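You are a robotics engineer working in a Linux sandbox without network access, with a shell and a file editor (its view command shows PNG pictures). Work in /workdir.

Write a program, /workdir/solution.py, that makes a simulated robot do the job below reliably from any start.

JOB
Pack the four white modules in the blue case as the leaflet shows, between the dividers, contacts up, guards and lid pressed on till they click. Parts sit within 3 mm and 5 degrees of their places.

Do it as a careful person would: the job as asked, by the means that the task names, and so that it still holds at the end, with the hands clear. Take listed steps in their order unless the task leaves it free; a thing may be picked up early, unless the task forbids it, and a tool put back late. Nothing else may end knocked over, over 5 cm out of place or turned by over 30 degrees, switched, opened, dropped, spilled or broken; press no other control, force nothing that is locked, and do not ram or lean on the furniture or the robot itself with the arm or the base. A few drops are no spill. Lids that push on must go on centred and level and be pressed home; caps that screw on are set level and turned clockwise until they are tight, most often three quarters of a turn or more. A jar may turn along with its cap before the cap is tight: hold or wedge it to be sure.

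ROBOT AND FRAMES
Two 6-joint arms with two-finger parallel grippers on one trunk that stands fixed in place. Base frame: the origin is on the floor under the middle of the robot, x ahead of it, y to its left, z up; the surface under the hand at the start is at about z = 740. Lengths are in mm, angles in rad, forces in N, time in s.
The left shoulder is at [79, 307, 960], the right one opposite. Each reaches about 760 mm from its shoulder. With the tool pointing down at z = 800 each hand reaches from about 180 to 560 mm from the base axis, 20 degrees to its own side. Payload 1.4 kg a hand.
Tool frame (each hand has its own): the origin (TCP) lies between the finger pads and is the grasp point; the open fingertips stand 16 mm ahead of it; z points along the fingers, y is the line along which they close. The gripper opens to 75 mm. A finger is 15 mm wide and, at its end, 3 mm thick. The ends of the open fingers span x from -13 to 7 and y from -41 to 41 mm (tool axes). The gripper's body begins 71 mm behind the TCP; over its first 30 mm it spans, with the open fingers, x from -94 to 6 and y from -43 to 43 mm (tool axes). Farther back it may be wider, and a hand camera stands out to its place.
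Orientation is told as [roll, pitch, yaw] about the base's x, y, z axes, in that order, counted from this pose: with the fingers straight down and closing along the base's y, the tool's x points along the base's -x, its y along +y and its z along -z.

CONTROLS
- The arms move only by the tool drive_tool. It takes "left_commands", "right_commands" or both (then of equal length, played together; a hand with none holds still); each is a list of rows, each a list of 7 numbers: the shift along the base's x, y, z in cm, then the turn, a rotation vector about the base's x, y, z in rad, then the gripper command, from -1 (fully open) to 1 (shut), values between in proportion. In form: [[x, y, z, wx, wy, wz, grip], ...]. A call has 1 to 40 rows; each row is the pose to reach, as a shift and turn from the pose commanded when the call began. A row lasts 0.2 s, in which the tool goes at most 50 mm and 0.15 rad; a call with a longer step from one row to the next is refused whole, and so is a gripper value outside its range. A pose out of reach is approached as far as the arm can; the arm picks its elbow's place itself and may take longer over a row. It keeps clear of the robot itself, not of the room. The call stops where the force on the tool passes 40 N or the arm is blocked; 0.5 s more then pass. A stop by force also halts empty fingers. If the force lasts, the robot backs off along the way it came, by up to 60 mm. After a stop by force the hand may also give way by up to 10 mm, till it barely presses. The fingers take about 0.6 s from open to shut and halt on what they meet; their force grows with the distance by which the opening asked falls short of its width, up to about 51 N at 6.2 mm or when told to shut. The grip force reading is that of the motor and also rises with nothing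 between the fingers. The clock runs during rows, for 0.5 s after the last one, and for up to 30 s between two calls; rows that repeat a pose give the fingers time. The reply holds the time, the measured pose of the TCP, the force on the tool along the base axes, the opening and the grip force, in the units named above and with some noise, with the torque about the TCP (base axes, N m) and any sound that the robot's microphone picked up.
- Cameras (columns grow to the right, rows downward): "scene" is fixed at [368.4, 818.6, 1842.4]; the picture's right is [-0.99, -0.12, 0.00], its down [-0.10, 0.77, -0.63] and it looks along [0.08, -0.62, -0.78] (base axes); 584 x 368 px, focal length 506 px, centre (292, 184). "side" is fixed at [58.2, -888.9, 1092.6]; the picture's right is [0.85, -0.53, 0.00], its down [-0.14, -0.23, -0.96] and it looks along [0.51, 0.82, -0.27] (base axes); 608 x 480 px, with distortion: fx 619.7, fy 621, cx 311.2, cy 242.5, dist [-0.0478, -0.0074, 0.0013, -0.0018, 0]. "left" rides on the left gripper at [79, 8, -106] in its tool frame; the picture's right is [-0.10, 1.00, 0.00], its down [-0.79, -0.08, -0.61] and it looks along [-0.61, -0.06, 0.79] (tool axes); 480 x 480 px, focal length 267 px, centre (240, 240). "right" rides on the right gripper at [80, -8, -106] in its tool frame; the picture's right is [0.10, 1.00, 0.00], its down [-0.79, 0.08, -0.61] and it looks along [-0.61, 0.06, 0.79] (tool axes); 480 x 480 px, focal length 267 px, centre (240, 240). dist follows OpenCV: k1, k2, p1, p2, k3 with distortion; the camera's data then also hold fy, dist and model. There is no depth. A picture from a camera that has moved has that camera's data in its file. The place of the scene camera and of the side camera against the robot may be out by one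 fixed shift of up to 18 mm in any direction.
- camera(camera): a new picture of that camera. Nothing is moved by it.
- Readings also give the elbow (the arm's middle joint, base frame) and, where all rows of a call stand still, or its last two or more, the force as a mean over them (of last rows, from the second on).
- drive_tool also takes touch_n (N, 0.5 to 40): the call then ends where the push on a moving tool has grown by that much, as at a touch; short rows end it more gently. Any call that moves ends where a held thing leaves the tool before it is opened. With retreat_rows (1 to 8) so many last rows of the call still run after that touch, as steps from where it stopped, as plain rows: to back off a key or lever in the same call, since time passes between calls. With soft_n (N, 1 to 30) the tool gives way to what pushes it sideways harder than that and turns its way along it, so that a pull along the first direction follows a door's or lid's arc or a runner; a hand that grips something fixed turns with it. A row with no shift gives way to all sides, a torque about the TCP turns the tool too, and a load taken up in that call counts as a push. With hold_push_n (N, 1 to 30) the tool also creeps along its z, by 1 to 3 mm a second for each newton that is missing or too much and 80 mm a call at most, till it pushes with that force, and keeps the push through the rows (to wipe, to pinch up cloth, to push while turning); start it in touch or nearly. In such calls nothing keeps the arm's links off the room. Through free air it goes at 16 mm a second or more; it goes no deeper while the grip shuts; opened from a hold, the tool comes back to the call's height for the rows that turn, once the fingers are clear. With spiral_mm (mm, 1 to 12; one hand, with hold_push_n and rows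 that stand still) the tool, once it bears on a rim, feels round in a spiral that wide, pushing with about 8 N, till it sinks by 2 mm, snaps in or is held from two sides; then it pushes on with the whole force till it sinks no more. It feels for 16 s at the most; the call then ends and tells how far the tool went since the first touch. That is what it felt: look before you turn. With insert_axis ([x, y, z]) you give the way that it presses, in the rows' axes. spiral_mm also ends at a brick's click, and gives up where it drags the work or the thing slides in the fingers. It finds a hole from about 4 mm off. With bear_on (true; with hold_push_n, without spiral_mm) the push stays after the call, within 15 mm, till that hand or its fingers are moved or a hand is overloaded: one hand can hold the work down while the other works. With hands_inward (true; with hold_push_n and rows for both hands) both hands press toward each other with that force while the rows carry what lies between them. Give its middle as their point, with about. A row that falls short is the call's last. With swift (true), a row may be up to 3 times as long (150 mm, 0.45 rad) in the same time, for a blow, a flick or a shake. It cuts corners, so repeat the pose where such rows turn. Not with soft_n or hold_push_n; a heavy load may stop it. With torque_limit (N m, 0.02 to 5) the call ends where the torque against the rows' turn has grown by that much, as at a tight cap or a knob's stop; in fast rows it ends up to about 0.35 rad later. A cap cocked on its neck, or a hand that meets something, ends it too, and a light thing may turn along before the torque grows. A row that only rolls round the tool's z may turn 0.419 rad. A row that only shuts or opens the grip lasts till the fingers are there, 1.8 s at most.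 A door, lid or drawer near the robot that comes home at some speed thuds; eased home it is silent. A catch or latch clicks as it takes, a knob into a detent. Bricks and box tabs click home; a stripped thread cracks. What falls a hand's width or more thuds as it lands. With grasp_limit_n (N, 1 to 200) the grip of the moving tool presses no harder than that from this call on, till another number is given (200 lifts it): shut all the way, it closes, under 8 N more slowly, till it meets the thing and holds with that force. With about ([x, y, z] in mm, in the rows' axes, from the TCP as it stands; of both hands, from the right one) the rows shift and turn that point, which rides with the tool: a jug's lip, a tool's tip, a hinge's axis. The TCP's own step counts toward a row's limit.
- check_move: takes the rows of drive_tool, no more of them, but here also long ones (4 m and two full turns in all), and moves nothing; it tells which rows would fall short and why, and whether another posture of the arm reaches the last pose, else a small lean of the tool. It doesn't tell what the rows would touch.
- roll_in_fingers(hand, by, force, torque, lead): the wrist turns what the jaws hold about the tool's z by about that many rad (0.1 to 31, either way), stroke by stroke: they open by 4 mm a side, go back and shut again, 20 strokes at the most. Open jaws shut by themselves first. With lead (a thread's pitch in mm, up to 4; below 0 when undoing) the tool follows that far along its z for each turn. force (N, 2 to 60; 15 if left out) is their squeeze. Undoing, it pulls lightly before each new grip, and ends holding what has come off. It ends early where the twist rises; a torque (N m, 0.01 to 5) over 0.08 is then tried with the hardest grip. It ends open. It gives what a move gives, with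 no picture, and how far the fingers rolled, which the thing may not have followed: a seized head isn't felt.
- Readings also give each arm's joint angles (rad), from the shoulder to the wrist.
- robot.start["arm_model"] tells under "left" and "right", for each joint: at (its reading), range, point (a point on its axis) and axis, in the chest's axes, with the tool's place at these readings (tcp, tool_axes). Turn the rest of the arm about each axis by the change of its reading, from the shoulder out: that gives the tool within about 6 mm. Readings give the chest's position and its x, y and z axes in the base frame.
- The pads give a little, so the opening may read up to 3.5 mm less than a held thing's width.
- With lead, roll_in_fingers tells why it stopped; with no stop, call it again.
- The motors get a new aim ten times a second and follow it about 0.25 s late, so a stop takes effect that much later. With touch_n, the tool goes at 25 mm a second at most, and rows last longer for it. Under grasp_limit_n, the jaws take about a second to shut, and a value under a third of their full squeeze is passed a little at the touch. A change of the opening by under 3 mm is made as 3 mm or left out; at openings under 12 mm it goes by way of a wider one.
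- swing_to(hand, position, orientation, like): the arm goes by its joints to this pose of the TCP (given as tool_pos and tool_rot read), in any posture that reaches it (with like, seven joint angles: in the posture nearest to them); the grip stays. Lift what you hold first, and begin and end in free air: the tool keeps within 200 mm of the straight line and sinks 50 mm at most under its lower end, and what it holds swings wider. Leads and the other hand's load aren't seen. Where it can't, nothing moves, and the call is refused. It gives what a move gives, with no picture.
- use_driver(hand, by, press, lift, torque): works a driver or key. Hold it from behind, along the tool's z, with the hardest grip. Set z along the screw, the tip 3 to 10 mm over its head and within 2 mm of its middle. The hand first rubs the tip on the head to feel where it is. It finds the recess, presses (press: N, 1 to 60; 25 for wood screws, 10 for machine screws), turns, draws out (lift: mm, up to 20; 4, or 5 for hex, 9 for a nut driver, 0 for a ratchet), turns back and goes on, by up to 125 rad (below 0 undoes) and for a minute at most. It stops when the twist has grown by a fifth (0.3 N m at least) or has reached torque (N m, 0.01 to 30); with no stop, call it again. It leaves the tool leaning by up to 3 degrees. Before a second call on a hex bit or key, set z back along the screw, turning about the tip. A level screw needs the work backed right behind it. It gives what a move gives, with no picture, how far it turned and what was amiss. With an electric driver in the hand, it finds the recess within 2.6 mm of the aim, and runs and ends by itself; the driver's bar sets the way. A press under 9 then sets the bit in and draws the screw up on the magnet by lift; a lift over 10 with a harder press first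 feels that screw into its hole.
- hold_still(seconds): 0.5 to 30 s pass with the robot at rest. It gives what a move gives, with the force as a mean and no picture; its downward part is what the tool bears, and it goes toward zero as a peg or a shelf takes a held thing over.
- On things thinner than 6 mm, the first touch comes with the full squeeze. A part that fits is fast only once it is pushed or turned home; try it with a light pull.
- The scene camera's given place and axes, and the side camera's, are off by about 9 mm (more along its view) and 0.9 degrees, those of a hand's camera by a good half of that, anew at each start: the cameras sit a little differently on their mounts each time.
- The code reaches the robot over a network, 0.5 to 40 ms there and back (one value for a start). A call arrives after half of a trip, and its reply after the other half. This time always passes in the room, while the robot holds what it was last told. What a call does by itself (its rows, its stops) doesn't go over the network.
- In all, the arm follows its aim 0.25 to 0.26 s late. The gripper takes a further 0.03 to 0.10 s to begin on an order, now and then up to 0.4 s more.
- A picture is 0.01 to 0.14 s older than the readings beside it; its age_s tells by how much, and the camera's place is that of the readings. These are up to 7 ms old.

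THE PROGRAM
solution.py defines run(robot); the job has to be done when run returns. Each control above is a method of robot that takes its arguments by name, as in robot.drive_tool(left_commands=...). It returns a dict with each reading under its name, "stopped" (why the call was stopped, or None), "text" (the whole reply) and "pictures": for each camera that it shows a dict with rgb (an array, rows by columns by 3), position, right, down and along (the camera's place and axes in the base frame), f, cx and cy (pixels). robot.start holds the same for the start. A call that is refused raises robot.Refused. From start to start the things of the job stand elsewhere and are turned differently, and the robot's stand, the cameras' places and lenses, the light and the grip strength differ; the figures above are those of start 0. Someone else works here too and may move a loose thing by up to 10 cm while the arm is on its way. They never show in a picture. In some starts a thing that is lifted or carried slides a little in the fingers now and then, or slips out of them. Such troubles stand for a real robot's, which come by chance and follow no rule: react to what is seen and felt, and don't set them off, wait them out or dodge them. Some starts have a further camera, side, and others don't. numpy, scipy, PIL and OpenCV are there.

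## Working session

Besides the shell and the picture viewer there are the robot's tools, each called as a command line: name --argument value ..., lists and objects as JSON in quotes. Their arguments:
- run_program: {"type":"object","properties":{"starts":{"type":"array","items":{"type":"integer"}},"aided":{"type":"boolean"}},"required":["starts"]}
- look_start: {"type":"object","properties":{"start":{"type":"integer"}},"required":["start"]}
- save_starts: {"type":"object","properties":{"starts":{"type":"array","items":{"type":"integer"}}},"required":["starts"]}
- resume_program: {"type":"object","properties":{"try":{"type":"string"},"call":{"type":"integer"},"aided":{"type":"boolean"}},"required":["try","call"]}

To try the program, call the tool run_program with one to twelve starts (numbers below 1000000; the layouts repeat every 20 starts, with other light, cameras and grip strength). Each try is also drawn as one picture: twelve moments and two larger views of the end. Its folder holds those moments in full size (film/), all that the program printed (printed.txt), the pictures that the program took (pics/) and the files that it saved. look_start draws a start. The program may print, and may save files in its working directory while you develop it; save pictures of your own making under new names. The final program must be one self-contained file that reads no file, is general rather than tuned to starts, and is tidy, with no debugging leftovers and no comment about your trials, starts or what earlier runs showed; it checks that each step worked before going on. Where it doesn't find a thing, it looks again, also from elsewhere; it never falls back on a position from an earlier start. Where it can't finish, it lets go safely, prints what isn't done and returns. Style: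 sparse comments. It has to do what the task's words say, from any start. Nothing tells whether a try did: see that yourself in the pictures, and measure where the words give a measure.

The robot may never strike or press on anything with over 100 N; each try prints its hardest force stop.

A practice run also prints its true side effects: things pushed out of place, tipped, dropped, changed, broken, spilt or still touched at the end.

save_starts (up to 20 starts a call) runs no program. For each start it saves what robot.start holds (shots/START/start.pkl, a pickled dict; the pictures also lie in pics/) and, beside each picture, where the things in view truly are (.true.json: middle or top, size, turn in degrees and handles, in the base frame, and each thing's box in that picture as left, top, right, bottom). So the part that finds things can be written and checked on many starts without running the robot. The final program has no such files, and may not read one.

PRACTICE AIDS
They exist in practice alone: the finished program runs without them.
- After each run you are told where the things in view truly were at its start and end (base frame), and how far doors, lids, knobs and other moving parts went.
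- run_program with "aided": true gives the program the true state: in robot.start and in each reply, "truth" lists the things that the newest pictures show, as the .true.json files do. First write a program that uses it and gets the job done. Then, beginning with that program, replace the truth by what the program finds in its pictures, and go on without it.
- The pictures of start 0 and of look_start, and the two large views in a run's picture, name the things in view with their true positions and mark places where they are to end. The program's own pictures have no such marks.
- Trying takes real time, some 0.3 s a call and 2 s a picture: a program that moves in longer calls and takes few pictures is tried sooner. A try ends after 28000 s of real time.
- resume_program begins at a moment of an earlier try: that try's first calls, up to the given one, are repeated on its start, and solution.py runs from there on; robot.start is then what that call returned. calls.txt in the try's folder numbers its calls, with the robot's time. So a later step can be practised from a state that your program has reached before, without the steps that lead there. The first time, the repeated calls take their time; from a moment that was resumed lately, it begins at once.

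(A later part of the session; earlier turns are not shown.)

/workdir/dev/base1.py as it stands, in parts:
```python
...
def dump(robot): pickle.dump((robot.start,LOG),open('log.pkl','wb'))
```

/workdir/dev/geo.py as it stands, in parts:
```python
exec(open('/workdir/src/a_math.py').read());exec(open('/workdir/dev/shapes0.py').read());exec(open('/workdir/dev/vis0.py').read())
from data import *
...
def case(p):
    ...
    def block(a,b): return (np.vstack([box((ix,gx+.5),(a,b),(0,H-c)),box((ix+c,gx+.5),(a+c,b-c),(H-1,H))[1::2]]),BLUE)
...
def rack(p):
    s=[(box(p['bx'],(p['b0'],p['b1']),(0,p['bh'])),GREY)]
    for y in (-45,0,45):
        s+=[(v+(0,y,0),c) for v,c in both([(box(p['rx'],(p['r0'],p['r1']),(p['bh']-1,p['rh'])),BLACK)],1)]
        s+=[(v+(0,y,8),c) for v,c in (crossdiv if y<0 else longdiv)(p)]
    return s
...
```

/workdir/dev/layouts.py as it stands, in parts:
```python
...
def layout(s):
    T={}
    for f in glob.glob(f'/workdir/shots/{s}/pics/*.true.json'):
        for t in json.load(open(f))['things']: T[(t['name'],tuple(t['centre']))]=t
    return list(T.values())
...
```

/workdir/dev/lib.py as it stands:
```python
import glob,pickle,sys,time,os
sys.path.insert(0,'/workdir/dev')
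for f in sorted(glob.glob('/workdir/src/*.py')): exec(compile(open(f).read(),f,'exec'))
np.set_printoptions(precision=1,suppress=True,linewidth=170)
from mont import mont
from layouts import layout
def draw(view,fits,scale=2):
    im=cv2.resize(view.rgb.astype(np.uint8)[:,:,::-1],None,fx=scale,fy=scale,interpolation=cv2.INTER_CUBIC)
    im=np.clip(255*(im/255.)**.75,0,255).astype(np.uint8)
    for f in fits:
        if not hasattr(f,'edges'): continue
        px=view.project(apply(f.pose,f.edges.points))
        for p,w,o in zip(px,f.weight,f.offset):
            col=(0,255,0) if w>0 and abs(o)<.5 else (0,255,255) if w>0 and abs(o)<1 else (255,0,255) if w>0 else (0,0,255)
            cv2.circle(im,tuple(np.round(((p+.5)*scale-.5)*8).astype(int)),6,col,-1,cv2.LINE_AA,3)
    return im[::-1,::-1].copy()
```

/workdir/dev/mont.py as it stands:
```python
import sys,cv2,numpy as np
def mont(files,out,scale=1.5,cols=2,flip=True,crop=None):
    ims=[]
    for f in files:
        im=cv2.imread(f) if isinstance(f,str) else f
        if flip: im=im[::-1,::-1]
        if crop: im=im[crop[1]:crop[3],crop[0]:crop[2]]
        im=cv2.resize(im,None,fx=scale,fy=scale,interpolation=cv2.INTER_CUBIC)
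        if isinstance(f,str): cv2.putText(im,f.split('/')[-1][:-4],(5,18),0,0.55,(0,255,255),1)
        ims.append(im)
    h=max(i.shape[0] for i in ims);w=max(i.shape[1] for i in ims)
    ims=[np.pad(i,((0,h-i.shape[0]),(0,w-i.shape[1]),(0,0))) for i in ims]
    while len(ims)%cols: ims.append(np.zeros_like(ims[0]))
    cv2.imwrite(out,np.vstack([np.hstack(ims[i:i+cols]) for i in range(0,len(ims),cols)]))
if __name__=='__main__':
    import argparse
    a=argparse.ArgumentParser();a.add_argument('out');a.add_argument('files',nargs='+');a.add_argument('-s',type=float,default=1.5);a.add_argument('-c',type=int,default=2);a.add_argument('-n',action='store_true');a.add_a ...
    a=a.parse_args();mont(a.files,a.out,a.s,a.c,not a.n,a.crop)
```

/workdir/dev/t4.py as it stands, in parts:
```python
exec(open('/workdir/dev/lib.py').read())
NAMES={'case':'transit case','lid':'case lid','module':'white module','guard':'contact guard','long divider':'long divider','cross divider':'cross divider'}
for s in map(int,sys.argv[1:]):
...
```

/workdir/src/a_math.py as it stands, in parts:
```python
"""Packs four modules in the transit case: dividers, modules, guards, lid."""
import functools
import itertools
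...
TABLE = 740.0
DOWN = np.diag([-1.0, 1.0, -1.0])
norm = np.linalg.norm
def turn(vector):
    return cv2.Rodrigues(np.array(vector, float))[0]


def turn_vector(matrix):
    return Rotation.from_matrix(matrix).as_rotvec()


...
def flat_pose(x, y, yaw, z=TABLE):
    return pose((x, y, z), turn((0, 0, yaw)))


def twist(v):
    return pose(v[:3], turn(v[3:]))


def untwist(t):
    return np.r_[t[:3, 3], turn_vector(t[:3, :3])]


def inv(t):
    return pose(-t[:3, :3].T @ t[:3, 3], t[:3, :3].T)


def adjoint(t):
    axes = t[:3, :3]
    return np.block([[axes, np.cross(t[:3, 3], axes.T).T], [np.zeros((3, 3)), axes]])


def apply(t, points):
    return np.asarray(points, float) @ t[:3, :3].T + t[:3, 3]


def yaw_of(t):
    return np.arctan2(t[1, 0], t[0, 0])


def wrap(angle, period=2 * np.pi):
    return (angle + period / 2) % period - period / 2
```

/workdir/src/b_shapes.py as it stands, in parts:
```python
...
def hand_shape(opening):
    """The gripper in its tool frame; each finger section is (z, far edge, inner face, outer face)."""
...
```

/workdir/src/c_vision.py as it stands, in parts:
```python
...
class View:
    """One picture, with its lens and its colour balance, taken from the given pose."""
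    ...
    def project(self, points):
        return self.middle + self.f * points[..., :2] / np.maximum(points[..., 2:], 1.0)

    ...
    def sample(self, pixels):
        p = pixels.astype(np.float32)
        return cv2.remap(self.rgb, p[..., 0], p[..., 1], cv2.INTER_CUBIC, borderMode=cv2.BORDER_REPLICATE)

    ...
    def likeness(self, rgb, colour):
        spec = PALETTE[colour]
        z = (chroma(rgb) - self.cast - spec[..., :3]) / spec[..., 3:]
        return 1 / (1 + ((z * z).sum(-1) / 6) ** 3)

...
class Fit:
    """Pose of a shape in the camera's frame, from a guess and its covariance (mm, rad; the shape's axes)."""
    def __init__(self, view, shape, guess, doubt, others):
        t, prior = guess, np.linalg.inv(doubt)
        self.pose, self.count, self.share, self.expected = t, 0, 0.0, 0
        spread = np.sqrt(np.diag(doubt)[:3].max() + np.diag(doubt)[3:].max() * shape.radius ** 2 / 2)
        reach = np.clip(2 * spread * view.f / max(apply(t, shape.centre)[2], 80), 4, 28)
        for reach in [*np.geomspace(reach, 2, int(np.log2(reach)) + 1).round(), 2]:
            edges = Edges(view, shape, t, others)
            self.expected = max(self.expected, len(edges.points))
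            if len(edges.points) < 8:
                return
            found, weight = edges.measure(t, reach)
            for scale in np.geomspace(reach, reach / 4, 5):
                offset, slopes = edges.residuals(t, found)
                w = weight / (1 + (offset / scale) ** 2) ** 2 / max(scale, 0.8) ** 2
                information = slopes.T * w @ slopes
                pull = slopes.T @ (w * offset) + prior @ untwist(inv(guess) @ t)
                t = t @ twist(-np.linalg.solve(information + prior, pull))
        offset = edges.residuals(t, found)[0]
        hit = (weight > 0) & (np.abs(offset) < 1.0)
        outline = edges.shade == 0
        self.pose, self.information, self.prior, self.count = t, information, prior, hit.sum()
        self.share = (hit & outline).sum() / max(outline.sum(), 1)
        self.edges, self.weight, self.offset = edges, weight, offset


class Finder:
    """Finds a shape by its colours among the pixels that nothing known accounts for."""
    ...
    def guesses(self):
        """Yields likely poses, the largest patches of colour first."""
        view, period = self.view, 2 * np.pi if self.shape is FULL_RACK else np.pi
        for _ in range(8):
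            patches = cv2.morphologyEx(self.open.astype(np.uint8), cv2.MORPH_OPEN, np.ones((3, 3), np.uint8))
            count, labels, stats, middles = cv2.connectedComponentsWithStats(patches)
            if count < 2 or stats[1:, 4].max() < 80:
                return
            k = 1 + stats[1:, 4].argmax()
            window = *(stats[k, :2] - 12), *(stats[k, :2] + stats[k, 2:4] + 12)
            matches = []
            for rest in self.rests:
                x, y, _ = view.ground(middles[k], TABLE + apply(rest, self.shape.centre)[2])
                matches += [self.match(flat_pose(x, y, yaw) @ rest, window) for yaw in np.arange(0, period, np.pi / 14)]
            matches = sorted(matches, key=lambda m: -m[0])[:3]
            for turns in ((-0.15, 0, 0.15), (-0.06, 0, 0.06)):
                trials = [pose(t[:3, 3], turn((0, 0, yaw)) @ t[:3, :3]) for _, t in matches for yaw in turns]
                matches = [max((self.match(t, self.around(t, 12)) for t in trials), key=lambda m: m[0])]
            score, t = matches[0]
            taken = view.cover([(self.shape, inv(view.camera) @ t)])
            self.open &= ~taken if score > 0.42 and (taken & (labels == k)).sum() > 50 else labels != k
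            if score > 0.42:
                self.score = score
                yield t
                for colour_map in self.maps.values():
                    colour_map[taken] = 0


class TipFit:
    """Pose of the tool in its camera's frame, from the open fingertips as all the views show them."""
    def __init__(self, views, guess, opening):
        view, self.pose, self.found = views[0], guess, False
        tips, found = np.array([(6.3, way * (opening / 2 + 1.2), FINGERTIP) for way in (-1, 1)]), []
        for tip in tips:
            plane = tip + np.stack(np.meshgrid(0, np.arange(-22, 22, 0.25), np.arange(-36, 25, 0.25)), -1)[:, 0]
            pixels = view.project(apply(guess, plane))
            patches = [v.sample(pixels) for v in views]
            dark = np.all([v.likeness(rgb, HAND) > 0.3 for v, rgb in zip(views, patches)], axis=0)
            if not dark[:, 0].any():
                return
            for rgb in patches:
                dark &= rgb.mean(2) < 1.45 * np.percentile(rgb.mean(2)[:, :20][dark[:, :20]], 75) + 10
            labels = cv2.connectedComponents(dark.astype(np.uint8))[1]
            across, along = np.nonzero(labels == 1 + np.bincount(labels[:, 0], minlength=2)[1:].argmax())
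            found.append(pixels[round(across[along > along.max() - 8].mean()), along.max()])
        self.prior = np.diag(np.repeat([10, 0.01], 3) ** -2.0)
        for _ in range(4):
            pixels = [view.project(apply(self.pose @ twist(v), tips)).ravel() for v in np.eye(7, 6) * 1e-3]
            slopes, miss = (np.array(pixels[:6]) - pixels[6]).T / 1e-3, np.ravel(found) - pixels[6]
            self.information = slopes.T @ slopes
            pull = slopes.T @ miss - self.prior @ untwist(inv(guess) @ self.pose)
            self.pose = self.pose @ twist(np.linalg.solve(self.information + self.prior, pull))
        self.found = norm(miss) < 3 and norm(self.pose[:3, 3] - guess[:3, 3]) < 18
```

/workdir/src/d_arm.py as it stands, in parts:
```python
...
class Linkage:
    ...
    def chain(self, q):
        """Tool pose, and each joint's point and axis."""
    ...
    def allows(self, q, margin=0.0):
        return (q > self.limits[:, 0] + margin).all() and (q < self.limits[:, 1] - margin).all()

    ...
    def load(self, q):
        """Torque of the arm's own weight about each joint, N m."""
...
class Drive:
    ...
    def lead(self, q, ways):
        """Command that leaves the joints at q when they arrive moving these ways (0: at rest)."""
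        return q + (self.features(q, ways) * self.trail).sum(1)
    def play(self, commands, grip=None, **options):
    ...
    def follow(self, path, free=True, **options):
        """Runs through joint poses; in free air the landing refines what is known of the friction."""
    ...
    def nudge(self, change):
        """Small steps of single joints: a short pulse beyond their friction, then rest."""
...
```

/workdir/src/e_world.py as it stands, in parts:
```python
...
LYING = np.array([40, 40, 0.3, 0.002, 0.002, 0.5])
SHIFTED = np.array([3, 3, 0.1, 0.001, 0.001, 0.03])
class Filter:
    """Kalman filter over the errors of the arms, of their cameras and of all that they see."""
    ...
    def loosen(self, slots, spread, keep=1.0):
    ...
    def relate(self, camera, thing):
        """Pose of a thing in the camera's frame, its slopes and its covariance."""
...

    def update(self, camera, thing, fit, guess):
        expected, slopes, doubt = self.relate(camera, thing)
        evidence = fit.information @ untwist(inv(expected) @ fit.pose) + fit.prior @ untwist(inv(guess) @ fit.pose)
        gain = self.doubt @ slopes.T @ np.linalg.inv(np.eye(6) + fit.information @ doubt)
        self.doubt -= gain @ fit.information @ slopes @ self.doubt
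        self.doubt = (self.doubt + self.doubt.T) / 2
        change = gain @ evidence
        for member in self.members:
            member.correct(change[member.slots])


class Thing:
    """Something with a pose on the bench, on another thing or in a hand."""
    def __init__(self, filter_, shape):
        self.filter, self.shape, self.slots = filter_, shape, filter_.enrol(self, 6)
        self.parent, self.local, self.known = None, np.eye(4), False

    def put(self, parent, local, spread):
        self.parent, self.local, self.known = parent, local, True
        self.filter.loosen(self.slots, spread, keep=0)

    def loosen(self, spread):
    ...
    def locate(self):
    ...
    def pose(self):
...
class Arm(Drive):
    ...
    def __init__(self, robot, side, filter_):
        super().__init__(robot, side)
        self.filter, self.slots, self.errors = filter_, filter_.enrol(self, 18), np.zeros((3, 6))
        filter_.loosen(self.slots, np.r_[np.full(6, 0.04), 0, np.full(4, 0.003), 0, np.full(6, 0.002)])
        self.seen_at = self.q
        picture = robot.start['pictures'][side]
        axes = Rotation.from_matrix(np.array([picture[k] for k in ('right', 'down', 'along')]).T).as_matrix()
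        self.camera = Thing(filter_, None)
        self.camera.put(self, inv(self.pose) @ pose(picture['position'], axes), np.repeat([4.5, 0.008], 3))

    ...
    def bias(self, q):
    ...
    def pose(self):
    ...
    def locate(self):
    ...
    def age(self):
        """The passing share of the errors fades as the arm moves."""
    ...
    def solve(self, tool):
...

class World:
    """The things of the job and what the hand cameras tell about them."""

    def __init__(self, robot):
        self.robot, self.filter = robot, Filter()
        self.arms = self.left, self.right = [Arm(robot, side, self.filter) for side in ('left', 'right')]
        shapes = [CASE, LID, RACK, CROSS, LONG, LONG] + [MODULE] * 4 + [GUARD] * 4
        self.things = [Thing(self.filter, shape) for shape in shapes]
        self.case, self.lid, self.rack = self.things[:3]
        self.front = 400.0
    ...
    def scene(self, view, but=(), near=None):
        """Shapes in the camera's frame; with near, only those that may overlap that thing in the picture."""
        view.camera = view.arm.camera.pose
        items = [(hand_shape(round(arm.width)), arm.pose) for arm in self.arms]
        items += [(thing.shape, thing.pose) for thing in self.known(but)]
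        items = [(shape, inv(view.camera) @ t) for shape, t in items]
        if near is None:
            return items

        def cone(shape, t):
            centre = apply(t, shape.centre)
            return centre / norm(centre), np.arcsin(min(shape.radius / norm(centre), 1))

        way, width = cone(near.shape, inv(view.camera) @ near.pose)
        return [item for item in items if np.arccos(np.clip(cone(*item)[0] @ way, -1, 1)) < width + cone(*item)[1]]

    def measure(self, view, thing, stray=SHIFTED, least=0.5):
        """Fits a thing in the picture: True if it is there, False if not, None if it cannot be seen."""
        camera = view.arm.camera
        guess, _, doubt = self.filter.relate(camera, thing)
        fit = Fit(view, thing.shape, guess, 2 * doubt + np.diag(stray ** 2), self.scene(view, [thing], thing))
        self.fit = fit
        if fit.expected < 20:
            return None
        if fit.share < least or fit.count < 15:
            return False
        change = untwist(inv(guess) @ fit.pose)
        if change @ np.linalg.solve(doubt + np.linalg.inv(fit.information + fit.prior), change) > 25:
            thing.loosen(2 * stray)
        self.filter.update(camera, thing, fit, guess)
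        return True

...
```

```bash
cd /workdir && python3 - <<'E'
p='src/e_world.py';s=open(p).read()
i=s.index('class World:')
s=s[:i].rstrip('\n')+'\n'
s=s.replace("""        self.parent, self.local, self.known = None, np.eye(4), False

    def put(self, parent, local, spread):
        self.parent, self.local, self.known = parent, local, True
""","""        self.parent, self.local, self.known, self.sightings = None, np.eye(4), False, 0

    def put(self, parent, local, spread):
        self.parent, self.local, self.known = parent, local, True
""")
s=s.replace("""    def update(self, camera, thing, fit, guess):
        expected, slopes, doubt = self.relate(camera, thing)
        evidence = fit.information @ untwist(inv(expected) @ fit.pose) + fit.prior @ untwist(inv(guess) @ fit.pose)
""","""    def surprise(self, camera, thing, fit):
        expected, _, doubt = self.relate(camera, thing)
        change = untwist(inv(expected) @ fit.pose)
        return change @ np.linalg.solve(doubt + np.linalg.inv(fit.information + fit.prior), change)

    def update(self, camera, thing, fit):
        expected, slopes, doubt = self.relate(camera, thing)
        evidence = fit.information @ untwist(inv(expected) @ fit.pose) + fit.prior @ untwist(inv(fit.guess) @ fit.pose)
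""")
open('src/e_filter.py','w').write(s)
import os;os.remove(p)
p='src/c_vision.py';s=open(p).read()
s=s.replace("self.pose, self.count, self.share, self.expected = t, 0, 0.0, 0","self.guess, self.pose, self.count, self.share, self.expected = guess, t, 0, 0.0, 0")
s=s.replace("view, self.pose, self.found = views[0], guess, False","view, self.guess, self.pose, self.found = views[0], guess, guess, False")
s=s.replace("                self.score = score\n","")
open(p,'w').write(s)
p='src/a_math.py';s=open(p).read()
s=s.replace('''def twist(v):''','''def above(t, height):
    return pose((0, 0, height)) @ t


def twist(v):''')
open(p,'w').write(s)
E
cat > src/f_hand.py <<'E'
SAFE = TABLE + 95
SHOULDER = np.eye(6)[1]
STIFFNESS = np.array([80, 80, 80, 10, 10, 10]) * 1e3
HAND_BALLS = np.array([(-44, 0, -88, 75), (-48, 0, -150, 55), (97, 0, -125, 36), (-15, 0, -35, 55), (0, 0, 0, 42)])


class Mishap(Exception):
    """A step did not go as it should."""


def tool_pose(position, yaw=0.0, lean=0.0):
    return pose(position, turn((0, 0, yaw)) @ turn((0, -lean, 0)) @ DOWN)


def gap(balls, others):
    return (norm(balls[:, None, :3] - others[:, :3], axis=2) - balls[:, None, 3] - others[:, 3]).min()


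class Hand(Arm):
    """An arm's moves, with whatever it holds."""

    def __init__(self, robot, side, filter_):
        super().__init__(robot, side, filter_)
        self.held, self.other, self.heard = None, None, ''
        self.home = self.linkage.solve(tool_pose((250, 1.2 * self.linkage.base[1], 960)))

    def read(self, reply):
        super().read(reply)
        self.heard = reply['text'].lower()

    def cargo(self):
        return apply(self.held.local, self.held.shape.box) if self.held else np.zeros((1, 3))

    def lowest(self, q):
        return apply(self.tool(q), np.vstack([hand_shape(75).corners, self.cargo()]))[:, 2].min()

    def balls(self, q):
        tool, joints, _ = self.linkage.chain(q + self.bias(q))
        links = np.vstack([np.linspace(joints[k], joints[k + 1], 5) for k in (1, 2, 3)])
        return np.vstack([np.c_[links, np.full(len(links), 50)], np.c_[apply(tool, HAND_BALLS[:, :3]), HAND_BALLS[:, 3]],
                          np.c_[apply(tool, self.cargo()), np.full(len(self.cargo()), 10)]])

    def lever(self, q):
        """Drop of the tool for each radian of the shoulder."""
        return -self.linkage.slopes(q, self.linkage.chain(q)[0][:3, 3])[2, 1]

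    def upward(self, q, height):
        """Joint poses straight up from q; where the reach ends, the shoulder alone lifts on."""
        tool, path, count = self.tool(q), [q], max(1, int(np.ceil(height / 10)))
        for k in range(1, count + 1):
            step = self.solve(above(tool, height * k / count))
            path.append(path[-1] - SHOULDER * height / count / self.lever(path[-1]) if step is None else step)
        return path

    def raised(self, q):
        for _ in range(2):
            q = q - SHOULDER * max(0, SAFE - self.lowest(q)) / self.lever(q)
        return q

    def run(self, path, **options):
        if not self.follow(path, **options):
            raise Mishap(f'the {self.side} arm was stopped: {self.reply["stopped"]}')

    def travel(self, goal):
        """Up, across at a safe height and down; the other arm makes room first."""
        up, down = (self.upward(q, SAFE - self.lowest(q)) if self.lowest(q) < SAFE - 3 else [q] for q in (self.q, goal))
        span = down[-1] - up[-1]
        count = int(np.ceil(np.abs(span * (1, 1, 1, 0.7, 0.7, 0.7)).max() / (0.05 if self.held else 0.07))) + 1
        shares = (1 - np.cos(np.pi * np.arange(1, count + 1) / count)) / 2
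        path = up[1:] + [self.raised(up[-1] + share * span) for share in shares] + down[-2::-1]
        self.make_room(path)
        self.run(path)

    def make_room(self, path):
        other = self.other
        balls = other.balls(other.q)
        if np.abs(other.q - other.home).max() > 0.2 and min(gap(self.balls(q), balls) for q in path) < 10:
            other.travel(other.home)

    def go(self, tool, free=True):
        """To a tool pose: in a line if it is near, else over everything."""
        goal = self.solve(tool)
        if goal is None:
            raise Mishap(f'the {self.side} arm cannot reach its aim')
        shift = tool[:3, 3] - self.pose[:3, 3]
        if norm(shift[:2]) > 25 or norm(turn_vector(tool[:3, :3] @ self.pose[:3, :3].T)) > 0.2:
            return self.travel(goal)
        count = int(norm(shift) / 8) + 2
        line = [self.solve(pose(-shift * left) @ tool) for left in np.linspace(1, 0, count + 1)[1:]]
        self.run([q for q in line if q is not None], free=free)

    def rise(self, height):
        self.run(self.upward(self.q, height)[1:], free=False)

    def open_to(self, opening):
        self.play([self.command] * 2, grip=float(np.clip(1 - opening / 37.5, -1, 1)))

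    def close(self, force):
        self.play([self.lead(self.q, np.zeros(6))] * 4, grip=1.0, grasp_limit_n=force)

    def align(self, aim, point, tolerance):
        """Nudges the wrist till the shoulder's arc leads a point of the tool to where the aim has it."""
        joints = [1, 3, 4, 5]
        for _ in range(10):
            here = apply(self.pose, point)
            slopes = self.linkage.slopes(self.q + self.bias(self.q), here)[[0, 1, 2, 5]][:, joints]
            error = np.r_[apply(aim, point) - here, turn_vector(aim[:3, :3] @ self.pose[:3, :3].T)[2]]
            change = np.zeros(6)
            change[joints] = np.linalg.solve(slopes, error)
            change *= np.abs(change) * (0, 0, 0, 280, 200, 100) > tolerance
            if not change.any():
                return True
            self.nudge(np.clip(change, -0.03, 0.03))
        return False

    def sink(self, height, point, force=3.0):
        """Lowers a point of the tool by the shoulder alone; False if it meets more than that force."""
        target = self.q.copy()
        for _ in range(5):
            short = apply(self.pose, point)[2] - height
            lever = self.lever(self.q)
            room = force * lever / STIFFNESS[1] - (target[1] - self.q[1])
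            if short < 0.6 or room * lever < 0.5:
                break
            steps = np.linspace(target, target + SHOULDER * min(short / lever, room), 3)
            target = steps[-1]
            self.play([self.lead(q, SHOULDER) for q in steps])
        return apply(self.pose, point)[2] - height < 1.5

    def push(self, force, point):
        """Leans straight down on a point of the tool."""
        slopes = self.linkage.slopes(self.q, apply(self.linkage.chain(self.q)[0], point))
        torque = -slopes[2] * force
        ways = np.sign(np.linalg.solve(slopes, -np.eye(6)[2])) * (0, 1, 1, 0, 0, 0)
        command = self.lead(self.q, ways) + torque / STIFFNESS
        self.play([*np.linspace(self.command, command, 5)[1:], command])

    def relax(self):
        self.play(np.linspace(self.command, self.lead(self.q, np.zeros(6)), 4)[1:])
E
cat > src/g_world.py <<'E'
class World:
    """The things of the job and what the hand cameras tell about them."""

    def __init__(self, robot):
        self.robot, self.filter = robot, Filter()
        self.hands = self.left, self.right = [Hand(robot, side, self.filter) for side in ('left', 'right')]
        self.left.other, self.right.other = self.right, self.left
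        shapes = [CASE, LID, RACK, CROSS, LONG, LONG] + [MODULE] * 4 + [GUARD] * 4
        self.things = [Thing(self.filter, shape) for shape in shapes]
        self.case, self.lid, self.rack = self.things[:3]
        self.front = 450.0

    def known(self, but=()):
        return [thing for thing in self.things if thing.known and thing not in but]

    def snap(self, hand):
        for each in self.hands:
            each.age()
        view = View(self.robot.camera(camera=hand.side)['pictures'][hand.side], hand.camera.pose)
        view.hand = hand
        return view

    def scene(self, view, but=(), near=None):
        """Shapes in the camera's frame; with near, only those that may overlap that thing in the picture."""
        view.camera = view.hand.camera.pose
        items = [(hand_shape(round(hand.width)), hand.pose) for hand in self.hands]
        items += [(thing.shape, thing.pose) for thing in self.known(but)]
        items = [(shape, inv(view.camera) @ t) for shape, t in items]
        if near is None:
            return items

        def cone(shape, t):
            centre = apply(t, shape.centre)
            return centre / norm(centre), np.arcsin(min(shape.radius / norm(centre), 1))

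        way, width = cone(near.shape, inv(view.camera) @ near.pose)
        return [item for item in items if np.arccos(np.clip(cone(*item)[0] @ way, -1, 1)) < width + cone(*item)[1]]

    def measure(self, view, thing, stray=SHIFTED, least=0.55):
        """Fits a thing in the picture: True if it is there, False if not, None if it cannot be seen."""
        camera = view.hand.camera
        guess, _, doubt = self.filter.relate(camera, thing)
        fit = Fit(view, thing.shape, guess, 2 * doubt + np.diag(stray ** 2), self.scene(view, [thing], thing))
        if fit.expected < 25:
            return None
        if fit.share < least or fit.count < 14:
            return False
        if self.filter.surprise(camera, thing, fit) > 25:
            thing.loosen(2 * stray)
        self.filter.update(camera, thing, fit)
        thing.sightings += 1
        return True

    def find_fingers(self, hand, views):
        fit = TipFit(views, inv(hand.camera.local), hand.width)
        if fit.found:
            self.filter.update(hand.camera, hand, fit)
        return fit.found

    def find_front(self, view):
        """The bench's near edge, where its green ends."""
        grid = np.stack(np.meshgrid(np.arange(120, 450, 3.0), np.arange(-200, 200, 10.0), TABLE), -1)[:, :, 0]
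        pixels = view.project(apply(inv(view.hand.camera.pose), grid))
        seen = view.inside(pixels)
        green = ((view.likeness(view.sample(pixels), GREEN) > 0.4) & seen).sum(0) > 0.4 * seen.sum(0)
        edges = np.flatnonzero(green[1:] & ~green[:-1] & (seen.sum(0)[:-1] > 12))
        if len(edges):
            self.front = grid[0, edges[0] + 1, 0]

    def study(self, view, shapes=(CASE, RACK, LID, GUARD, MODULE)):
        """Checks the things that lie on the bench, and looks for those whose place is not known."""
        for shape in shapes:
            loose = [thing for thing in self.things if thing.shape is shape and thing.parent is None]
            for thing in loose:
                thing.known = thing.known and self.measure(view, thing) is not False
            if all(thing.known for thing in loose):
                continue
            for t in Finder(view, FULL_RACK if shape is RACK else shape, [np.eye(4)], self.scene(view)).guesses():
                missing = [thing for thing in loose if not thing.known]
                self.adopt(view, min(missing, key=lambda thing: norm(thing.pose[:3, 3] - t[:3, 3])), t)
                if all(thing.known for thing in loose):
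                    break

    def adopt(self, view, thing, t):
        """Takes a thing to lie at this pose if its edges bear that out."""
        camera, shape = view.hand.camera, FULL_RACK if thing is self.rack else thing.shape
        if thing is not self.rack and abs(wrap(yaw_of(t) - yaw_of(thing.pose))) > np.pi / 2:
            t = t @ HALF_TURN
        eye, slopes = camera.locate()
        slopes = adjoint(inv(t)) @ slopes
        doubt = slopes @ self.filter.doubt @ slopes.T + np.diag(np.square([4, 4, 0.4, 0.003, 0.003, 0.06]))
        doubt = np.linalg.inv(np.linalg.inv(doubt) + np.diag([0.01, 0.01, 0, 0, 0, 0]))
        fit = Fit(view, shape, inv(eye) @ t, doubt, self.scene(view))
        thing.known = fit.share > 0.77 and fit.count > 25
        if not thing.known:
            return
        if not thing.sightings or self.filter.surprise(camera, thing, fit) > 25:
            thing.put(None, t, LYING)
            thing.sightings = 0
        self.filter.update(camera, thing, fit)
        thing.sightings += 1
E
cat > src/h_plans.py <<'E'
HALF_TURN = flat_pose(0, 0, np.pi, 0)
TIP = np.array([0, 0, FINGERTIP])
Hold = collections.namedtuple('Hold', 'width depth offsets force entries')
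HOLDS = {LONG: Hold(3.1, 10, (-20, 20), 40, (45,)), CROSS: Hold(3.1, 10, (0,), 40, (45, 23)),
         MODULE: Hold(32.4, 14, (0,), 30, (45,)), GUARD: Hold(38.4, 9.5, (0,), 15, (11.5,)),
         LID: Hold(15.4, 19, (0,), 60, (33, 11)), CASE: Hold(3.0, 8, (0,), 40, ())}
Plan = collections.namedtuple('Plan', 'hand thing grasp grip goal')


def grip_pose(tip, yaw, lean, tilt=0.0):
    """Tool pose with the fingertips' lowest corner at the height of tip, leaning about the closing line."""
    axes = turn((0, 0, yaw)) @ turn((tilt, 0, 0)) @ turn((0, -lean, 0)) @ DOWN
    return pose(np.add(tip, (0, 0, 5 * abs(np.sin(lean)))), axes) @ pose(-TIP)


def clearance(points, tools, things):
    """Least distance of points that ride with the tool from these things."""
    cloud = np.vstack([apply(tool, points) for tool in tools])
    return min([thing.shape.distance(apply(inv(thing.pose), cloud)).min() for thing in things] + [99.0])


def approach(hand, tool, straight):
    """Tool poses over this one, if the arm can come straight down that far with some room in its joints."""
    ends = [hand.solve(above(tool, height)) for height in (0, straight)]
    if any(q is None or not hand.linkage.allows(q, 0.04) for q in ends):
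        return None
    return [hand.tool(q) for q in hand.upward(ends[0], 60)[::2]]


def plan_carry(world, things, goals):
    """The most upright grip by which one of these things can be taken to one of the goals."""
    shape = things[0].shape
    hold = HOLDS[shape]
    fingers = hand_shape(round(hold.width + 22)).points
    leans, tilts = np.radians([0, 8, -8, 16, -16, 24, -24, 32]), np.radians([0, 4, -4, 8, -8, 11, -11, 14, -14, 17, -17])
    options = sorted(itertools.product(leans, tilts if shape in (LONG, CROSS) else tilts[:3], hold.offsets, (0, np.pi)),
                     key=lambda option: option[0] ** 2 + 8 * option[1] ** 2)
    for least in (8, 2):
        for (lean, tilt, offset, yaw), thing, hand in itertools.product(options, things, world.hands):
            tip = (offset, 0, shape.height - hold.depth)
            grasp, grip = grip_pose(tip, yaw, lean, tilt), grip_pose(tip, yaw, lean)
            tools, others = approach(hand, thing.pose @ grasp, 14), world.known([thing])
            if tools is None or clearance(fingers, tools, others) < least:
                continue
            for goal in goals:
                inside = thing.shape.distance(goal[:3, 3] - world.case.pose[:3, 3]) < 70
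                tools = approach(hand, goal @ grip, max(hold.entries) + 14)
                if tools and clearance(fingers, tools, [t for t in others if not inside or t.parent is None
                                                        and t is not world.case]) > least:
                    return Plan(hand, thing, grasp, grip, goal)
    return None


def footprint(thing):
    x, y = thing.shape.half[:2]
    corners = np.array([(x, y, 0), (-x, y, 0), (-x, -y, 0), (x, -y, 0), (x, y, 0)])
    return apply(thing.pose, np.vstack([np.linspace(a, b, int(norm(b - a) / 12) + 2)
                                        for a, b in itertools.pairwise(corners)]))[:, :2]


def passing(shape, places, points):
    """Least distance of points from a shape's footprint at each place (x, y, yaw)."""
    offset = (points @ (1, 1j) - (places[..., :2] @ (1, 1j))[..., None]) * np.exp(-1j * places[..., 2:])
    return np.maximum(np.abs(offset.real) - shape.half[0], np.abs(offset.imag) - shape.half[1]).min(-1)


def plan_slide(world, thing, goals, grips, opening):
    """A way along the bench to one of the goals (x, y, yaw, cost), a grip for it, and what has to make room."""
    shape, start = thing.shape, np.r_[thing.pose[:2, 3], yaw_of(thing.pose)]
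    goals = np.array(goals, float)
    goals[:, 2] = start[2] + wrap(goals[:, 2] - start[2], np.pi)
    bends = np.array(list(itertools.product((0, -45, 45), (0, -45, 45), (0, -0.5, 0.5))))
    routes, costs = [], []
    for goal, bend in itertools.product(goals, bends):
        via = (start + goal[:3]) / 2 + bend * (1, 1, goal[2] - start[2])
        routes.append(np.vstack([np.linspace(start, via, 8), np.linspace(via, goal[:3], 8)[1:]]))
        costs.append(goal[3] + 0.002 * norm(bend[:2]) + 0.05 * abs(bend[2]))
    routes, costs = np.array(routes), np.array(costs)
    depth = np.abs(np.cos(routes[..., 2])) * shape.half[0] + np.abs(np.sin(routes[..., 2])) * shape.half[1]
    far = routes[..., 0] + depth
    costs[(far.max(1) > far[:, 0] + 5) | ((routes[..., 0] - depth).min(1) < world.front - 20)] = np.inf
    others, blocks = [other for other in world.known([thing]) if other.parent in (None, world.rack)], []
    for other in others:
        distance, small = passing(shape, routes, footprint(other)), other.shape in (GUARD, MODULE)
        blocks.append((distance.min(1) < min(18, distance[0, 0] - 3)) | (distance[:, -1] < (45 if small else 12)))
        costs[blocks[-1]] += 1 if small else np.inf
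    fingers = hand_shape(opening).points
    for k in np.argsort(costs)[:min(40, np.isfinite(costs).sum())]:
        blockers = [other for other, block in zip(others, blocks) if block[k]]
        for grip, hand in itertools.product(grips, world.hands[::-1]):
            tools = [flat_pose(*place) @ grip for place in routes[k]]
            if all(approach(hand, tool, 14) for tool in (tools[0], tools[-1], *tools[2:-1:3])):
                tools += approach(hand, tools[0], 14)
                if clearance(fingers, tools, [other for other in others if other not in blockers]) > 8:
                    return Plan(hand, thing, grip, grip, routes[k]), blockers
    raise Mishap(f'there is no way to bring the {shape.name} within reach')


def free_spots(world, thing, route=None):
    """Poses on the bench with room round them, near the arm on the thing's side."""
    side = 1 if thing.pose[1, 3] > world.case.pose[1, 3] else -1
    spots = np.array(list(itertools.product(np.arange(world.front + 55, 500, 25), side * np.arange(150, 460, 25))))
    places = np.c_[spots, np.arctan2(spots[:, 1] - 300 * side, spots[:, 0] - 60)]
    room = np.min([passing(thing.shape, places, footprint(other)) for other in world.known([thing])], axis=0)
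    if route is not None:
        room = np.minimum(room, [passing(CASE, route, spot[None]).min() - thing.shape.half[0] for spot in spots])
    cost = np.maximum(65 - room, 0) + 0.02 * norm(spots - (360, 260 * side), axis=1)
    return [flat_pose(*places[k]) @ half for k in np.argsort(cost)[:8] if room[k] > 25 for half in (np.eye(4), HALF_TURN)]
E
sed -i 's/^import functools/import collections\nimport functools/' src/a_math.py
```

```text
(no output)
```

```bash
cd /workdir && cat >> src/h_plans.py <<'E'


def plan_watch(hand, target, balls):
    """Joint angles from which this hand's camera sees the target from the side, clear of the other arm."""
    heading = np.arctan2(*(target - hand.linkage.base)[1::-1])
    options = itertools.product((270, 310, 350, 400), np.arange(-1.0, 1.01, 0.2), (0.45, 0.6, 0.75), (0, 0.5, -0.5, 1, -1))
    for distance, bearing, height, roll in sorted(
            options, key=lambda o: o[0] / 60 + abs(o[1]) + 2 * abs(o[2] - 0.6) + 0.4 * abs(o[3])):
        way = turn((0, 0, heading + bearing)) @ turn((0, height, 0))[:, 0]
        axes = turn(way * roll) @ tool_pose(0, heading + bearing, 1.3 - height)[:3, :3]
        q = hand.solve(pose(target - distance * way, axes) @ pose(-hand.camera.local[:3, 3]))
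        if q is None or not hand.linkage.allows(q, 0.1) or hand.lowest(q) < SAFE:
            continue
        own = hand.balls(q)
        if gap(own, balls) > 15 and (own[:, 0] - own[:, 3])[np.abs(own[:, 1]) < 230].min(initial=999) > 110:
            return q
    return None


def plan_press(world, top):
    """A hand and a tool pose with the shut fingertips on this point, nearly upright."""
    hands = sorted(world.hands, key=lambda hand: norm(top - hand.linkage.base))
    for lean, hand in itertools.product((0, 0.12, 0.25, 0.4), hands):
        tool = grip_pose(top, np.arctan2(*(top - hand.linkage.base)[1::-1]), lean)
        if approach(hand, tool, 14):
            return hand, tool
    raise Mishap('no hand reaches the place to press')
E
cat > src/i_job.py <<'E'
LOOKOUTS = {'left': [((350, 130, 1030), -0.1, 0.4), ((270, 170, 970), 0, 0.05)],
            'right': [((270, -170, 970), 0, 0.05), ((350, -200, 1030), 0, 0.4), ((340, -500, 1030), -0.2, 0.4),
                      ((260, -500, 970), -0.15, 0.05)]}
SLID = np.array([1.5, 0.5, 1.5, 0.008, 0.03, 0.008])
SEATED = np.array([0.8, 0.5, 1.5, 0.015, 0.015, 0.01])


class Job(World):
    def calibrate(self):
        for hand in self.hands:
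            views = [View(self.robot.start['pictures'][hand.side], np.eye(4))]
            for k, lookout in enumerate(LOOKOUTS[hand.side][::-1] * 2):
                hand.go(tool_pose(*lookout))
                views.append(self.snap(hand))
                if k and self.find_fingers(hand, views):
                    break

    def survey(self):
        """Looks round, from other places each time, till everything has been seen twice."""
        for shift in ((0, 0, 0), (40, 50, -30), (20, -50, 20), (70, 0, -60)):
            for hand in self.hands:
                for position, yaw, lean in LOOKOUTS[hand.side]:
                    hand.go(tool_pose(np.add(position, shift), yaw, lean))
                    view = self.snap(hand)
                    self.study(view)
                    if lean < 0.1 and abs(position[1]) < 200:
                        self.find_front(view)
                    if all(thing.known and thing.sightings > 1 for thing in self.things if thing.parent is None):
                        return
        raise Mishap('not everything was found')

    def look(self, hand, things, stray=SHIFTED):
        """Measures these things in a new picture, and returns those that are not where they should be."""
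        view = self.snap(hand)
        return [thing for thing in things if self.measure(view, thing, SLID if thing.parent else stray) is False]

    def near(self, thing):
        others = [other for other in self.known([thing]) if other.parent is None]
        return sorted(others, key=lambda other: norm(other.pose[:3, 3] - thing.pose[:3, 3]))[:2]

    def pick(self, plan):
        hand, thing, hold = plan.hand, plan.thing, HOLDS[plan.thing.shape]
        hand.grip = 1 - (hold.width + 24) / 37.5
        for height in (35, 14):
            hand.go(above(thing.pose @ plan.grasp, hold.depth + height))
            if thing in self.look(hand, [*self.near(thing), thing]):
                thing.known = False
                raise Mishap(f'the {thing.shape.name} is not where it was')
        aim = thing.pose @ plan.grasp
        hand.go(above(aim, 3))
        hand.align(aim, TIP, 0.8)
        hand.sink(apply(aim, TIP)[2], TIP)
        note('pick error', untwist(inv(aim) @ hand.pose))
        hand.close(hold.force)
        note('width', hand.width)
        offset = untwist(inv(hand.pose) @ thing.pose @ plan.grip) * (1, 0, 1, 0, 1, 0)
        thing.put(hand, twist(offset) @ inv(plan.grip), SLID)
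        hand.held = thing
        self.check_grip(hand)

    def check_grip(self, hand):
        if hand.width < HOLDS[hand.held.shape].width - 4:
            raise Mishap(f'the {hand.held.shape.name} is not in the fingers')

    def release(self, hand, parent, local, spread):
        thing, hand.held = hand.held, None
        hand.relax()
        hand.open_to(HOLDS[thing.shape].width + 16)
        thing.put(parent, local, spread)
        hand.rise(HOLDS[thing.shape].depth + 25)

    def release_on_bench(self, hand):
        t = hand.held.pose
        self.release(hand, None, flat_pose(*t[:2, 3], yaw_of(t)), 2 * SHIFTED)

    def set_aside(self, thing, route=None):
        plan = plan_carry(self, [thing], free_spots(self, thing, route))
        if plan is None:
            raise Mishap(f'there is no room to set a {thing.shape.name} aside')
        hand = plan.hand
        self.pick(plan)
        hand.go(above(plan.goal, 20) @ inv(thing.local))
        self.look(hand, [thing, *self.near(thing)])
        self.check_grip(hand)
        hand.go(above(plan.goal, 4) @ inv(thing.local))
        hand.sink(TABLE - 3, thing.local[:3, 3], force=2)
        self.release_on_bench(hand)
        self.look(hand, [thing])

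    def fetch_case(self):
        """Slides the case to where both arms reach it, its long side toward the robot."""
        case, nearest = self.case, max(self.front + 66, 345)
        goals = [(nearest + x, y, np.pi / 2 + yaw, x / 100 + abs(y + 10) / 150 + abs(yaw))
                 for x in (0, 20) for y in (-50, -30, -10, 10, 30) for yaw in (0, -0.15, 0.15)]
        walls = [((x, y, 39), yaw) for x in (0, 35, -35, 70, -70) for y in (51.9, -51.9) for yaw in (0, np.pi)]
        walls += [((x, y, 39), yaw) for y in (0, 33, -33) for x in (101.7, -101.7) for yaw in (np.pi / 2, -np.pi / 2)]
        grips = [grip_pose(tip, yaw, lean) for lean in (0, 0.2, -0.2, 0.4) for tip, yaw in walls]
        while not (-12 < case.pose[0, 3] - nearest < 35 and abs(case.pose[1, 3] + 10) < 55
                   and abs(wrap(yaw_of(case.pose) - np.pi / 2, np.pi)) < 0.25):
            plan, blockers = plan_slide(self, case, goals, grips, 27)
            note('slide', plan.hand.side, plan.goal[[0, 7, -1]], [b.shape.name for b in blockers])
            if blockers:
                self.set_aside(blockers[0], plan.goal)
                continue
            self.pick(plan)
            self.drag(plan)
            self.release_on_bench(plan.hand)
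            plan.hand.rise(50)
            self.study(self.snap(plan.hand), [CASE])

    def drag(self, plan):
        hand, route = plan.hand, plan.goal
        start = inv(flat_pose(*route[0])) @ hand.pose
        path = [hand.solve(flat_pose(*place) @ start) for place in route[1:]]
        path = [q for q in path if q is not None]
        hand.make_room(path)
        hand.run(path, free=False)

    def post_watcher(self, hand, tools):
        """Brings the other hand's camera to where it sees the case beside the working hand."""
        watcher, target = hand.other, apply(self.case.pose, (0, 0, 55))
        balls = np.vstack([hand.balls(q) for q in map(hand.solve, tools) if q is not None])
        seen = apply(inv(watcher.camera.pose), target)
        if gap(watcher.balls(watcher.q), balls) < 10 or abs(seen[1] / seen[2] + 0.38) > 0.12 or abs(seen[0] / seen[2]) > 0.25:
            q = plan_watch(watcher, target, balls)
            note('watch', q, None if q is None else watcher.tool(q)[:3, 3])
            watcher.travel(watcher.home if q is None else q)

    def inspect(self, hand, parent):
        """Both cameras measure the held thing against the place where it is to go."""
        thing = hand.held
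        self.check_grip(hand)
        thing.loosen(0.3 * SLID)
        self.case.loosen(0.1 * SHIFTED)
        things = [self.case, thing] + [t for t in self.known() if t is parent and t is not self.case]
        if thing.shape is CROSS:
            things += [t for t in self.known() if t.shape is LONG]
        lost = [self.look(each, things) for each in (hand.other, hand)]
        if thing in lost[0] and thing in lost[1]:
            raise Mishap(f'the {thing.shape.name} is not seen in the fingers')

    def seat(self, plan, parent, local):
        hand, thing, entries = plan.hand, plan.thing, HOLDS[plan.thing.shape].entries

        def aim(height):
            return above(parent.pose @ local, height) @ inv(thing.local)

        def height():
            return thing.pose[2, 3] - (parent.pose @ local)[2, 3]

        def error():
            return untwist(inv(parent.pose @ local) @ thing.pose) * [1, 1, 1, 1e3, 1e3, 1e3]

        hand.go(aim(entries[0] + 22))
        self.post_watcher(hand, [aim(0), aim(entries[0] + 22)])
        self.inspect(hand, parent)
        note('hover', error())
        for entry in entries:
            for _ in range(4):
                hand.go(aim(entry + 5), free=entry == entries[0])
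                hand.align(aim(entry), thing.local[:3, 3], 0.8)
                self.inspect(hand, parent)
                note('near', error())
                ok = hand.align(aim(entry), thing.local[:3, 3], 0.3)
                note('aligned', ok, error())
                ok = hand.sink((parent.pose @ local)[2, 3] + entry - 5, thing.local[:3, 3])
                note('sunk', ok, error())
                self.case.loosen(0.5 * SHIFTED)
                if ok:
                    break
            else:
                raise Mishap(f'the {thing.shape.name} does not go in')
        hand.go(aim(0), free=False)
        note('down', error())
        for force in (5, 15, 28):
            hand.push(force, apply(thing.local, (0, 0, thing.shape.height)))
            note('push', force, error(), hand.reply[hand.side + '_force'])
            if height() < 1 and thing.shape not in (GUARD, LID):
                break
        self.release(hand, parent, local, SEATED)
        self.case.loosen(SHIFTED)
        lost = [self.look(each, [self.case, thing]) for each in (hand.other, hand)]
        note('seated', error(), lost)

    def pack(self, shape, parent, place):
        things = [thing for thing in self.known() if thing.shape is shape and thing.parent in (None, self.rack)]
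        goals = [parent.pose @ place @ half for half in (np.eye(4), HALF_TURN)]
        plan = plan_carry(self, things, goals)
        if plan is None:
            raise Mishap(f'no hand can take a {shape.name} to its place')
        note('PACK', shape.name, plan.hand.side, plan.thing.pose[:3, 3], turn_vector(plan.grasp[:3, :3] @ DOWN))
        local = inv(parent.pose) @ plan.goal
        self.pick(plan)
        self.seat(plan, parent, local)
        return plan.thing

    def fetch_lid(self):
        """Draws the lid closer by its handle till it can be lifted upright."""
        lid = self.lid
        goals = [self.case.pose @ pose((0, 0, 37)) @ half for half in (np.eye(4), HALF_TURN)]
        while plan_carry(self, [lid], goals) is None:
            way = lid.pose[:2, 1] * np.sign(lid.pose[0, 1])
            far = np.sign(lid.pose[0, 1])
            places = [(*(lid.pose[:2, 3] - pull * way + (0, y)), yaw_of(lid.pose), abs(y) / 100)
                      for pull in np.arange(30, 260, 15) for y in (0, -25, 25)]
            places = [(*p[:3], p[3] + abs(norm(p[:2] - self.right.linkage.base[:2]) - 460) / 50) for p in places]
            grips = [grip_pose((0, far * (22 + 18 * np.tan(lean)), 46), far * np.pi / 2 + yaw, lean)
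                     for lean in (0.3, 0.45, 0.6, 0.7, 0.8, 0.9) for yaw in (0,)]
            plan, _ = plan_slide(self, lid, places, grips, 36)
            hand = plan.hand
            note('rake', plan.goal[[0, 7, -1]], turn_vector(plan.grasp[:3, :3] @ DOWN))
            hand.grip = 1 - 36 / 37.5
            hand.go(above(lid.pose @ plan.grasp, 40))
            self.look(hand, [lid])
            aim = lid.pose @ plan.grasp
            hand.go(above(aim, 4))
            hand.sink(apply(aim, TIP)[2], TIP)
            self.drag(plan)
            hand.go(pose(np.r_[12 * way, 6]) @ hand.pose, free=False)
            hand.rise(60)
            lid.put(None, pose(np.r_[12 * way, 0]) @ flat_pose(*plan.goal[-1]), 3 * SHIFTED)
            self.study(self.snap(hand), [LID])

    def work(self):
        self.calibrate()
        self.survey()
        for divider, (_, local) in zip(self.things[3:6], RACK_SLOTS):
            divider.put(self.rack, local, np.array([2, 0.3, 0.3, 0.02, 0.003, 0.005]))
        note('front', self.front)
        self.fetch_case()
        for y in (14.4, -14.4):
            self.pack(LONG, self.case, pose((0, y, 3)))
        self.pack(CROSS, self.case, flat_pose(0, 0, np.pi / 2, 3))
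        modules = [self.pack(MODULE, self.case, pose((x, y, 3))) for x in (49.5, -49.5) for y in (33.2, -33.2)]
        for module in modules:
            self.pack(GUARD, module, pose((0, 0, 52.7)))
        self.fetch_lid()
        self.pack(LID, self.case, pose((0, 0, 37)))
        for hand in self.hands:
            hand.travel(hand.home)


def run(robot):
    Job(robot).work()
E
cat > dev/rec.py <<'E'
import pickle,time,traceback
LOG=[];NOTES=open('notes.txt','w');FITS=[]
def fmt(a):
    if isinstance(a,np.ndarray): return np.array2string(a,precision=2,suppress_small=True,max_line_width=250).replace('\n','')
    if isinstance(a,float): return '%.2f'%a
    if isinstance(a,(list,tuple)): return '['+' '.join(map(fmt,a))+']'
    if isinstance(a,Thing): return a.shape.name
    return str(a)
def note(*a):
    print(len(LOG),*map(fmt,a),file=NOTES,flush=True)
class Rec:
    def __init__(s,r): s.r=r;s.start=r.start;s.n=0;s.f=open('log.pkl','wb');pickle.dump(r.start,s.f)
    def __getattr__(s,name):
        def call(**k):
            rep=getattr(s.r,name)(**k);e=dict(rep)
            if 'pictures' in e: e['pictures']={c:{**p,'rgb':cv2.imencode('.png',p['rgb'])[1]} for c,p in e['pictures'].items()}
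            LOG.append(name);pickle.dump((name,k,e),s.f);s.f.flush()
            t=rep.get('text','')
            if rep.get('stopped'): note('STOPPED',rep['stopped'])
            for l in t.split('\n'):
                if any(w in l.lower() for w in('sound','heard','click','thud','slip')): note('TEXT',l[:200])
            return rep
        return call
_measure=World.measure
_Fit=Fit
class Fit(_Fit):
    def __init__(s,view,shape,*a):
        super().__init__(view,shape,*a);FITS.append((len(LOG),view,shape,s));del FITS[:-60]
def measure(s,view,thing,*a,**k):
    r=_measure(s,view,thing,*a,**k);f=FITS[-1][3]
    if r is False or (r and f.share<.7): note('  fit',view.hand.side,thing,r,float(f.share),f.count,f.expected)
    return r
World.measure=measure
_run=run
def run(robot):
    t=time.time()
    try: _run(Rec(robot))
    except Exception: note(traceback.format_exc()[-900:]);print(traceback.format_exc()[-200:])
    note('real',time.time()-t,'cpu',time.process_time())
E
cat > dev/fake.py <<'E'
# kinematic dry run of planner on true layouts (no vision)
exec(open('/workdir/dev/lib.py').read())
NAMES={'case':'transit case','lid':'case lid','module':'white module','guard':'contact guard','long divider':'long divider','cross divider':'cross divider'}
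def note(*a):
    if VERB: print('  ',*[np.round(x,2).tolist() if isinstance(x,np.ndarray) else x for x in a])
VERB='-v' in sys.argv
def follow(self,path,free=True,**o):
    for q in path:
        STAT['gap']=min(STAT['gap'],gap(self.balls(q),self.other.balls(self.other.q)))
    self.q=np.array(path[-1]);STAT['rows']+=len(path);return True
Hand.follow=follow;Hand.play=lambda s,*a,**k:True;Hand.align=lambda s,*a:True
def sink(s,h,p,force=3):
    if s.held and s.held.shape in(GUARD,MODULE) and h<TABLE: h=TABLE
    s.q=s.q+SHOULDER*(apply(s.pose,p)[2]-h)/s.lever(s.q);return True
Hand.sink=sink
Job.look=lambda s,*a,**k:[];Job.snap=lambda s,h:None;Job.study=lambda s,*a:None;Job.calibrate=lambda s:None;Job.check_grip=lambda s,h:None
for nm in('set_aside','drag','post_watcher'):
    def w(old,nm):
        def f(*a,**k): STAT[nm]=STAT.get(nm,0)+1;assert STAT[nm]<30;return old(*a,**k)
        return f
    setattr(Job,nm,w(getattr(Job,nm),nm))
_pc=plan_carry
def plan_carry(w,t,g):
    p=_pc(w,t,g)
    if p: r=p.grasp[:3,2];STAT['leans'].append('%s%s%d/%d'%(t[0].shape.name[0],p.hand.side[0].upper(),np.degrees(np.arcsin(abs(r[0])))+.5,np.degrees(np.arcsin(abs(r[1])))+.5))
    return p
for s in [int(a) for a in sys.argv[1:] if a!='-v'] or range(20):
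    class R: start=pickle.load(open(f'/workdir/shots/{s}/start.pkl','rb'))
    J=Job(R);L=layout(s);STAT=dict(gap=999,rows=0,leans=[])
    def survey():
        for t in J.things:
            if t.shape in(RACK,LONG,CROSS): continue
            u=[u for u in L if u['name']==NAMES[t.shape.name]]
            if not u: print('missing',t.shape.name);continue
            L.remove(u[0]);t.put(None,flat_pose(*u[0]['centre'][:2],np.radians(u[0]['yaw'])),SHIFTED)
        c=[u for u in L if u['name']=='cross divider'][0]['centre'];J.rack.put(None,flat_pose(c[0]+45,c[1],-np.pi/2),SHIFTED);J.front=c[0]-240
        for h in J.hands: h.q=h.home
    J.survey=survey;t0=time.time()
    try: J.work();r='ok'
    except (Mishap,AssertionError) as e: r=repr(e)
    print(s,r,'gap %.0f rows %d aside %d drag %d %.0fs'%(STAT['gap'],STAT['rows'],STAT.get('set_aside',0),STAT.get('drag',0),time.time()-t0),' '.join(STAT['leans']).replace('0/0',''))
E
python3 dev/fake.py 0 -v
```

```text
   front 310.0
   slide right [[572.0, -127.0, -0.4], [474.0, -113.5, -0.91], [376.0, -10.0, -1.42]] ['guard']
   pick error [1.4, -0.38, -0.0, 0.0, 0.01, 0.0]
   width 75.0
   slide right [[572.0, -127.0, -0.4], [474.0, -113.5, -0.91], [376.0, -10.0, -1.42]] []
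   pick error [0.9, 0.73, -0.0, -0.0, 0.01, 0.0]
   width 75.0
   PACK long divider left [595.0, 180.0, 748.0] [-0.0, -0.11, 3.14]
0 Mishap('the left arm cannot reach its aim') gap 192 rows 127 aside 1 drag 1 1s gL lL0/4
```

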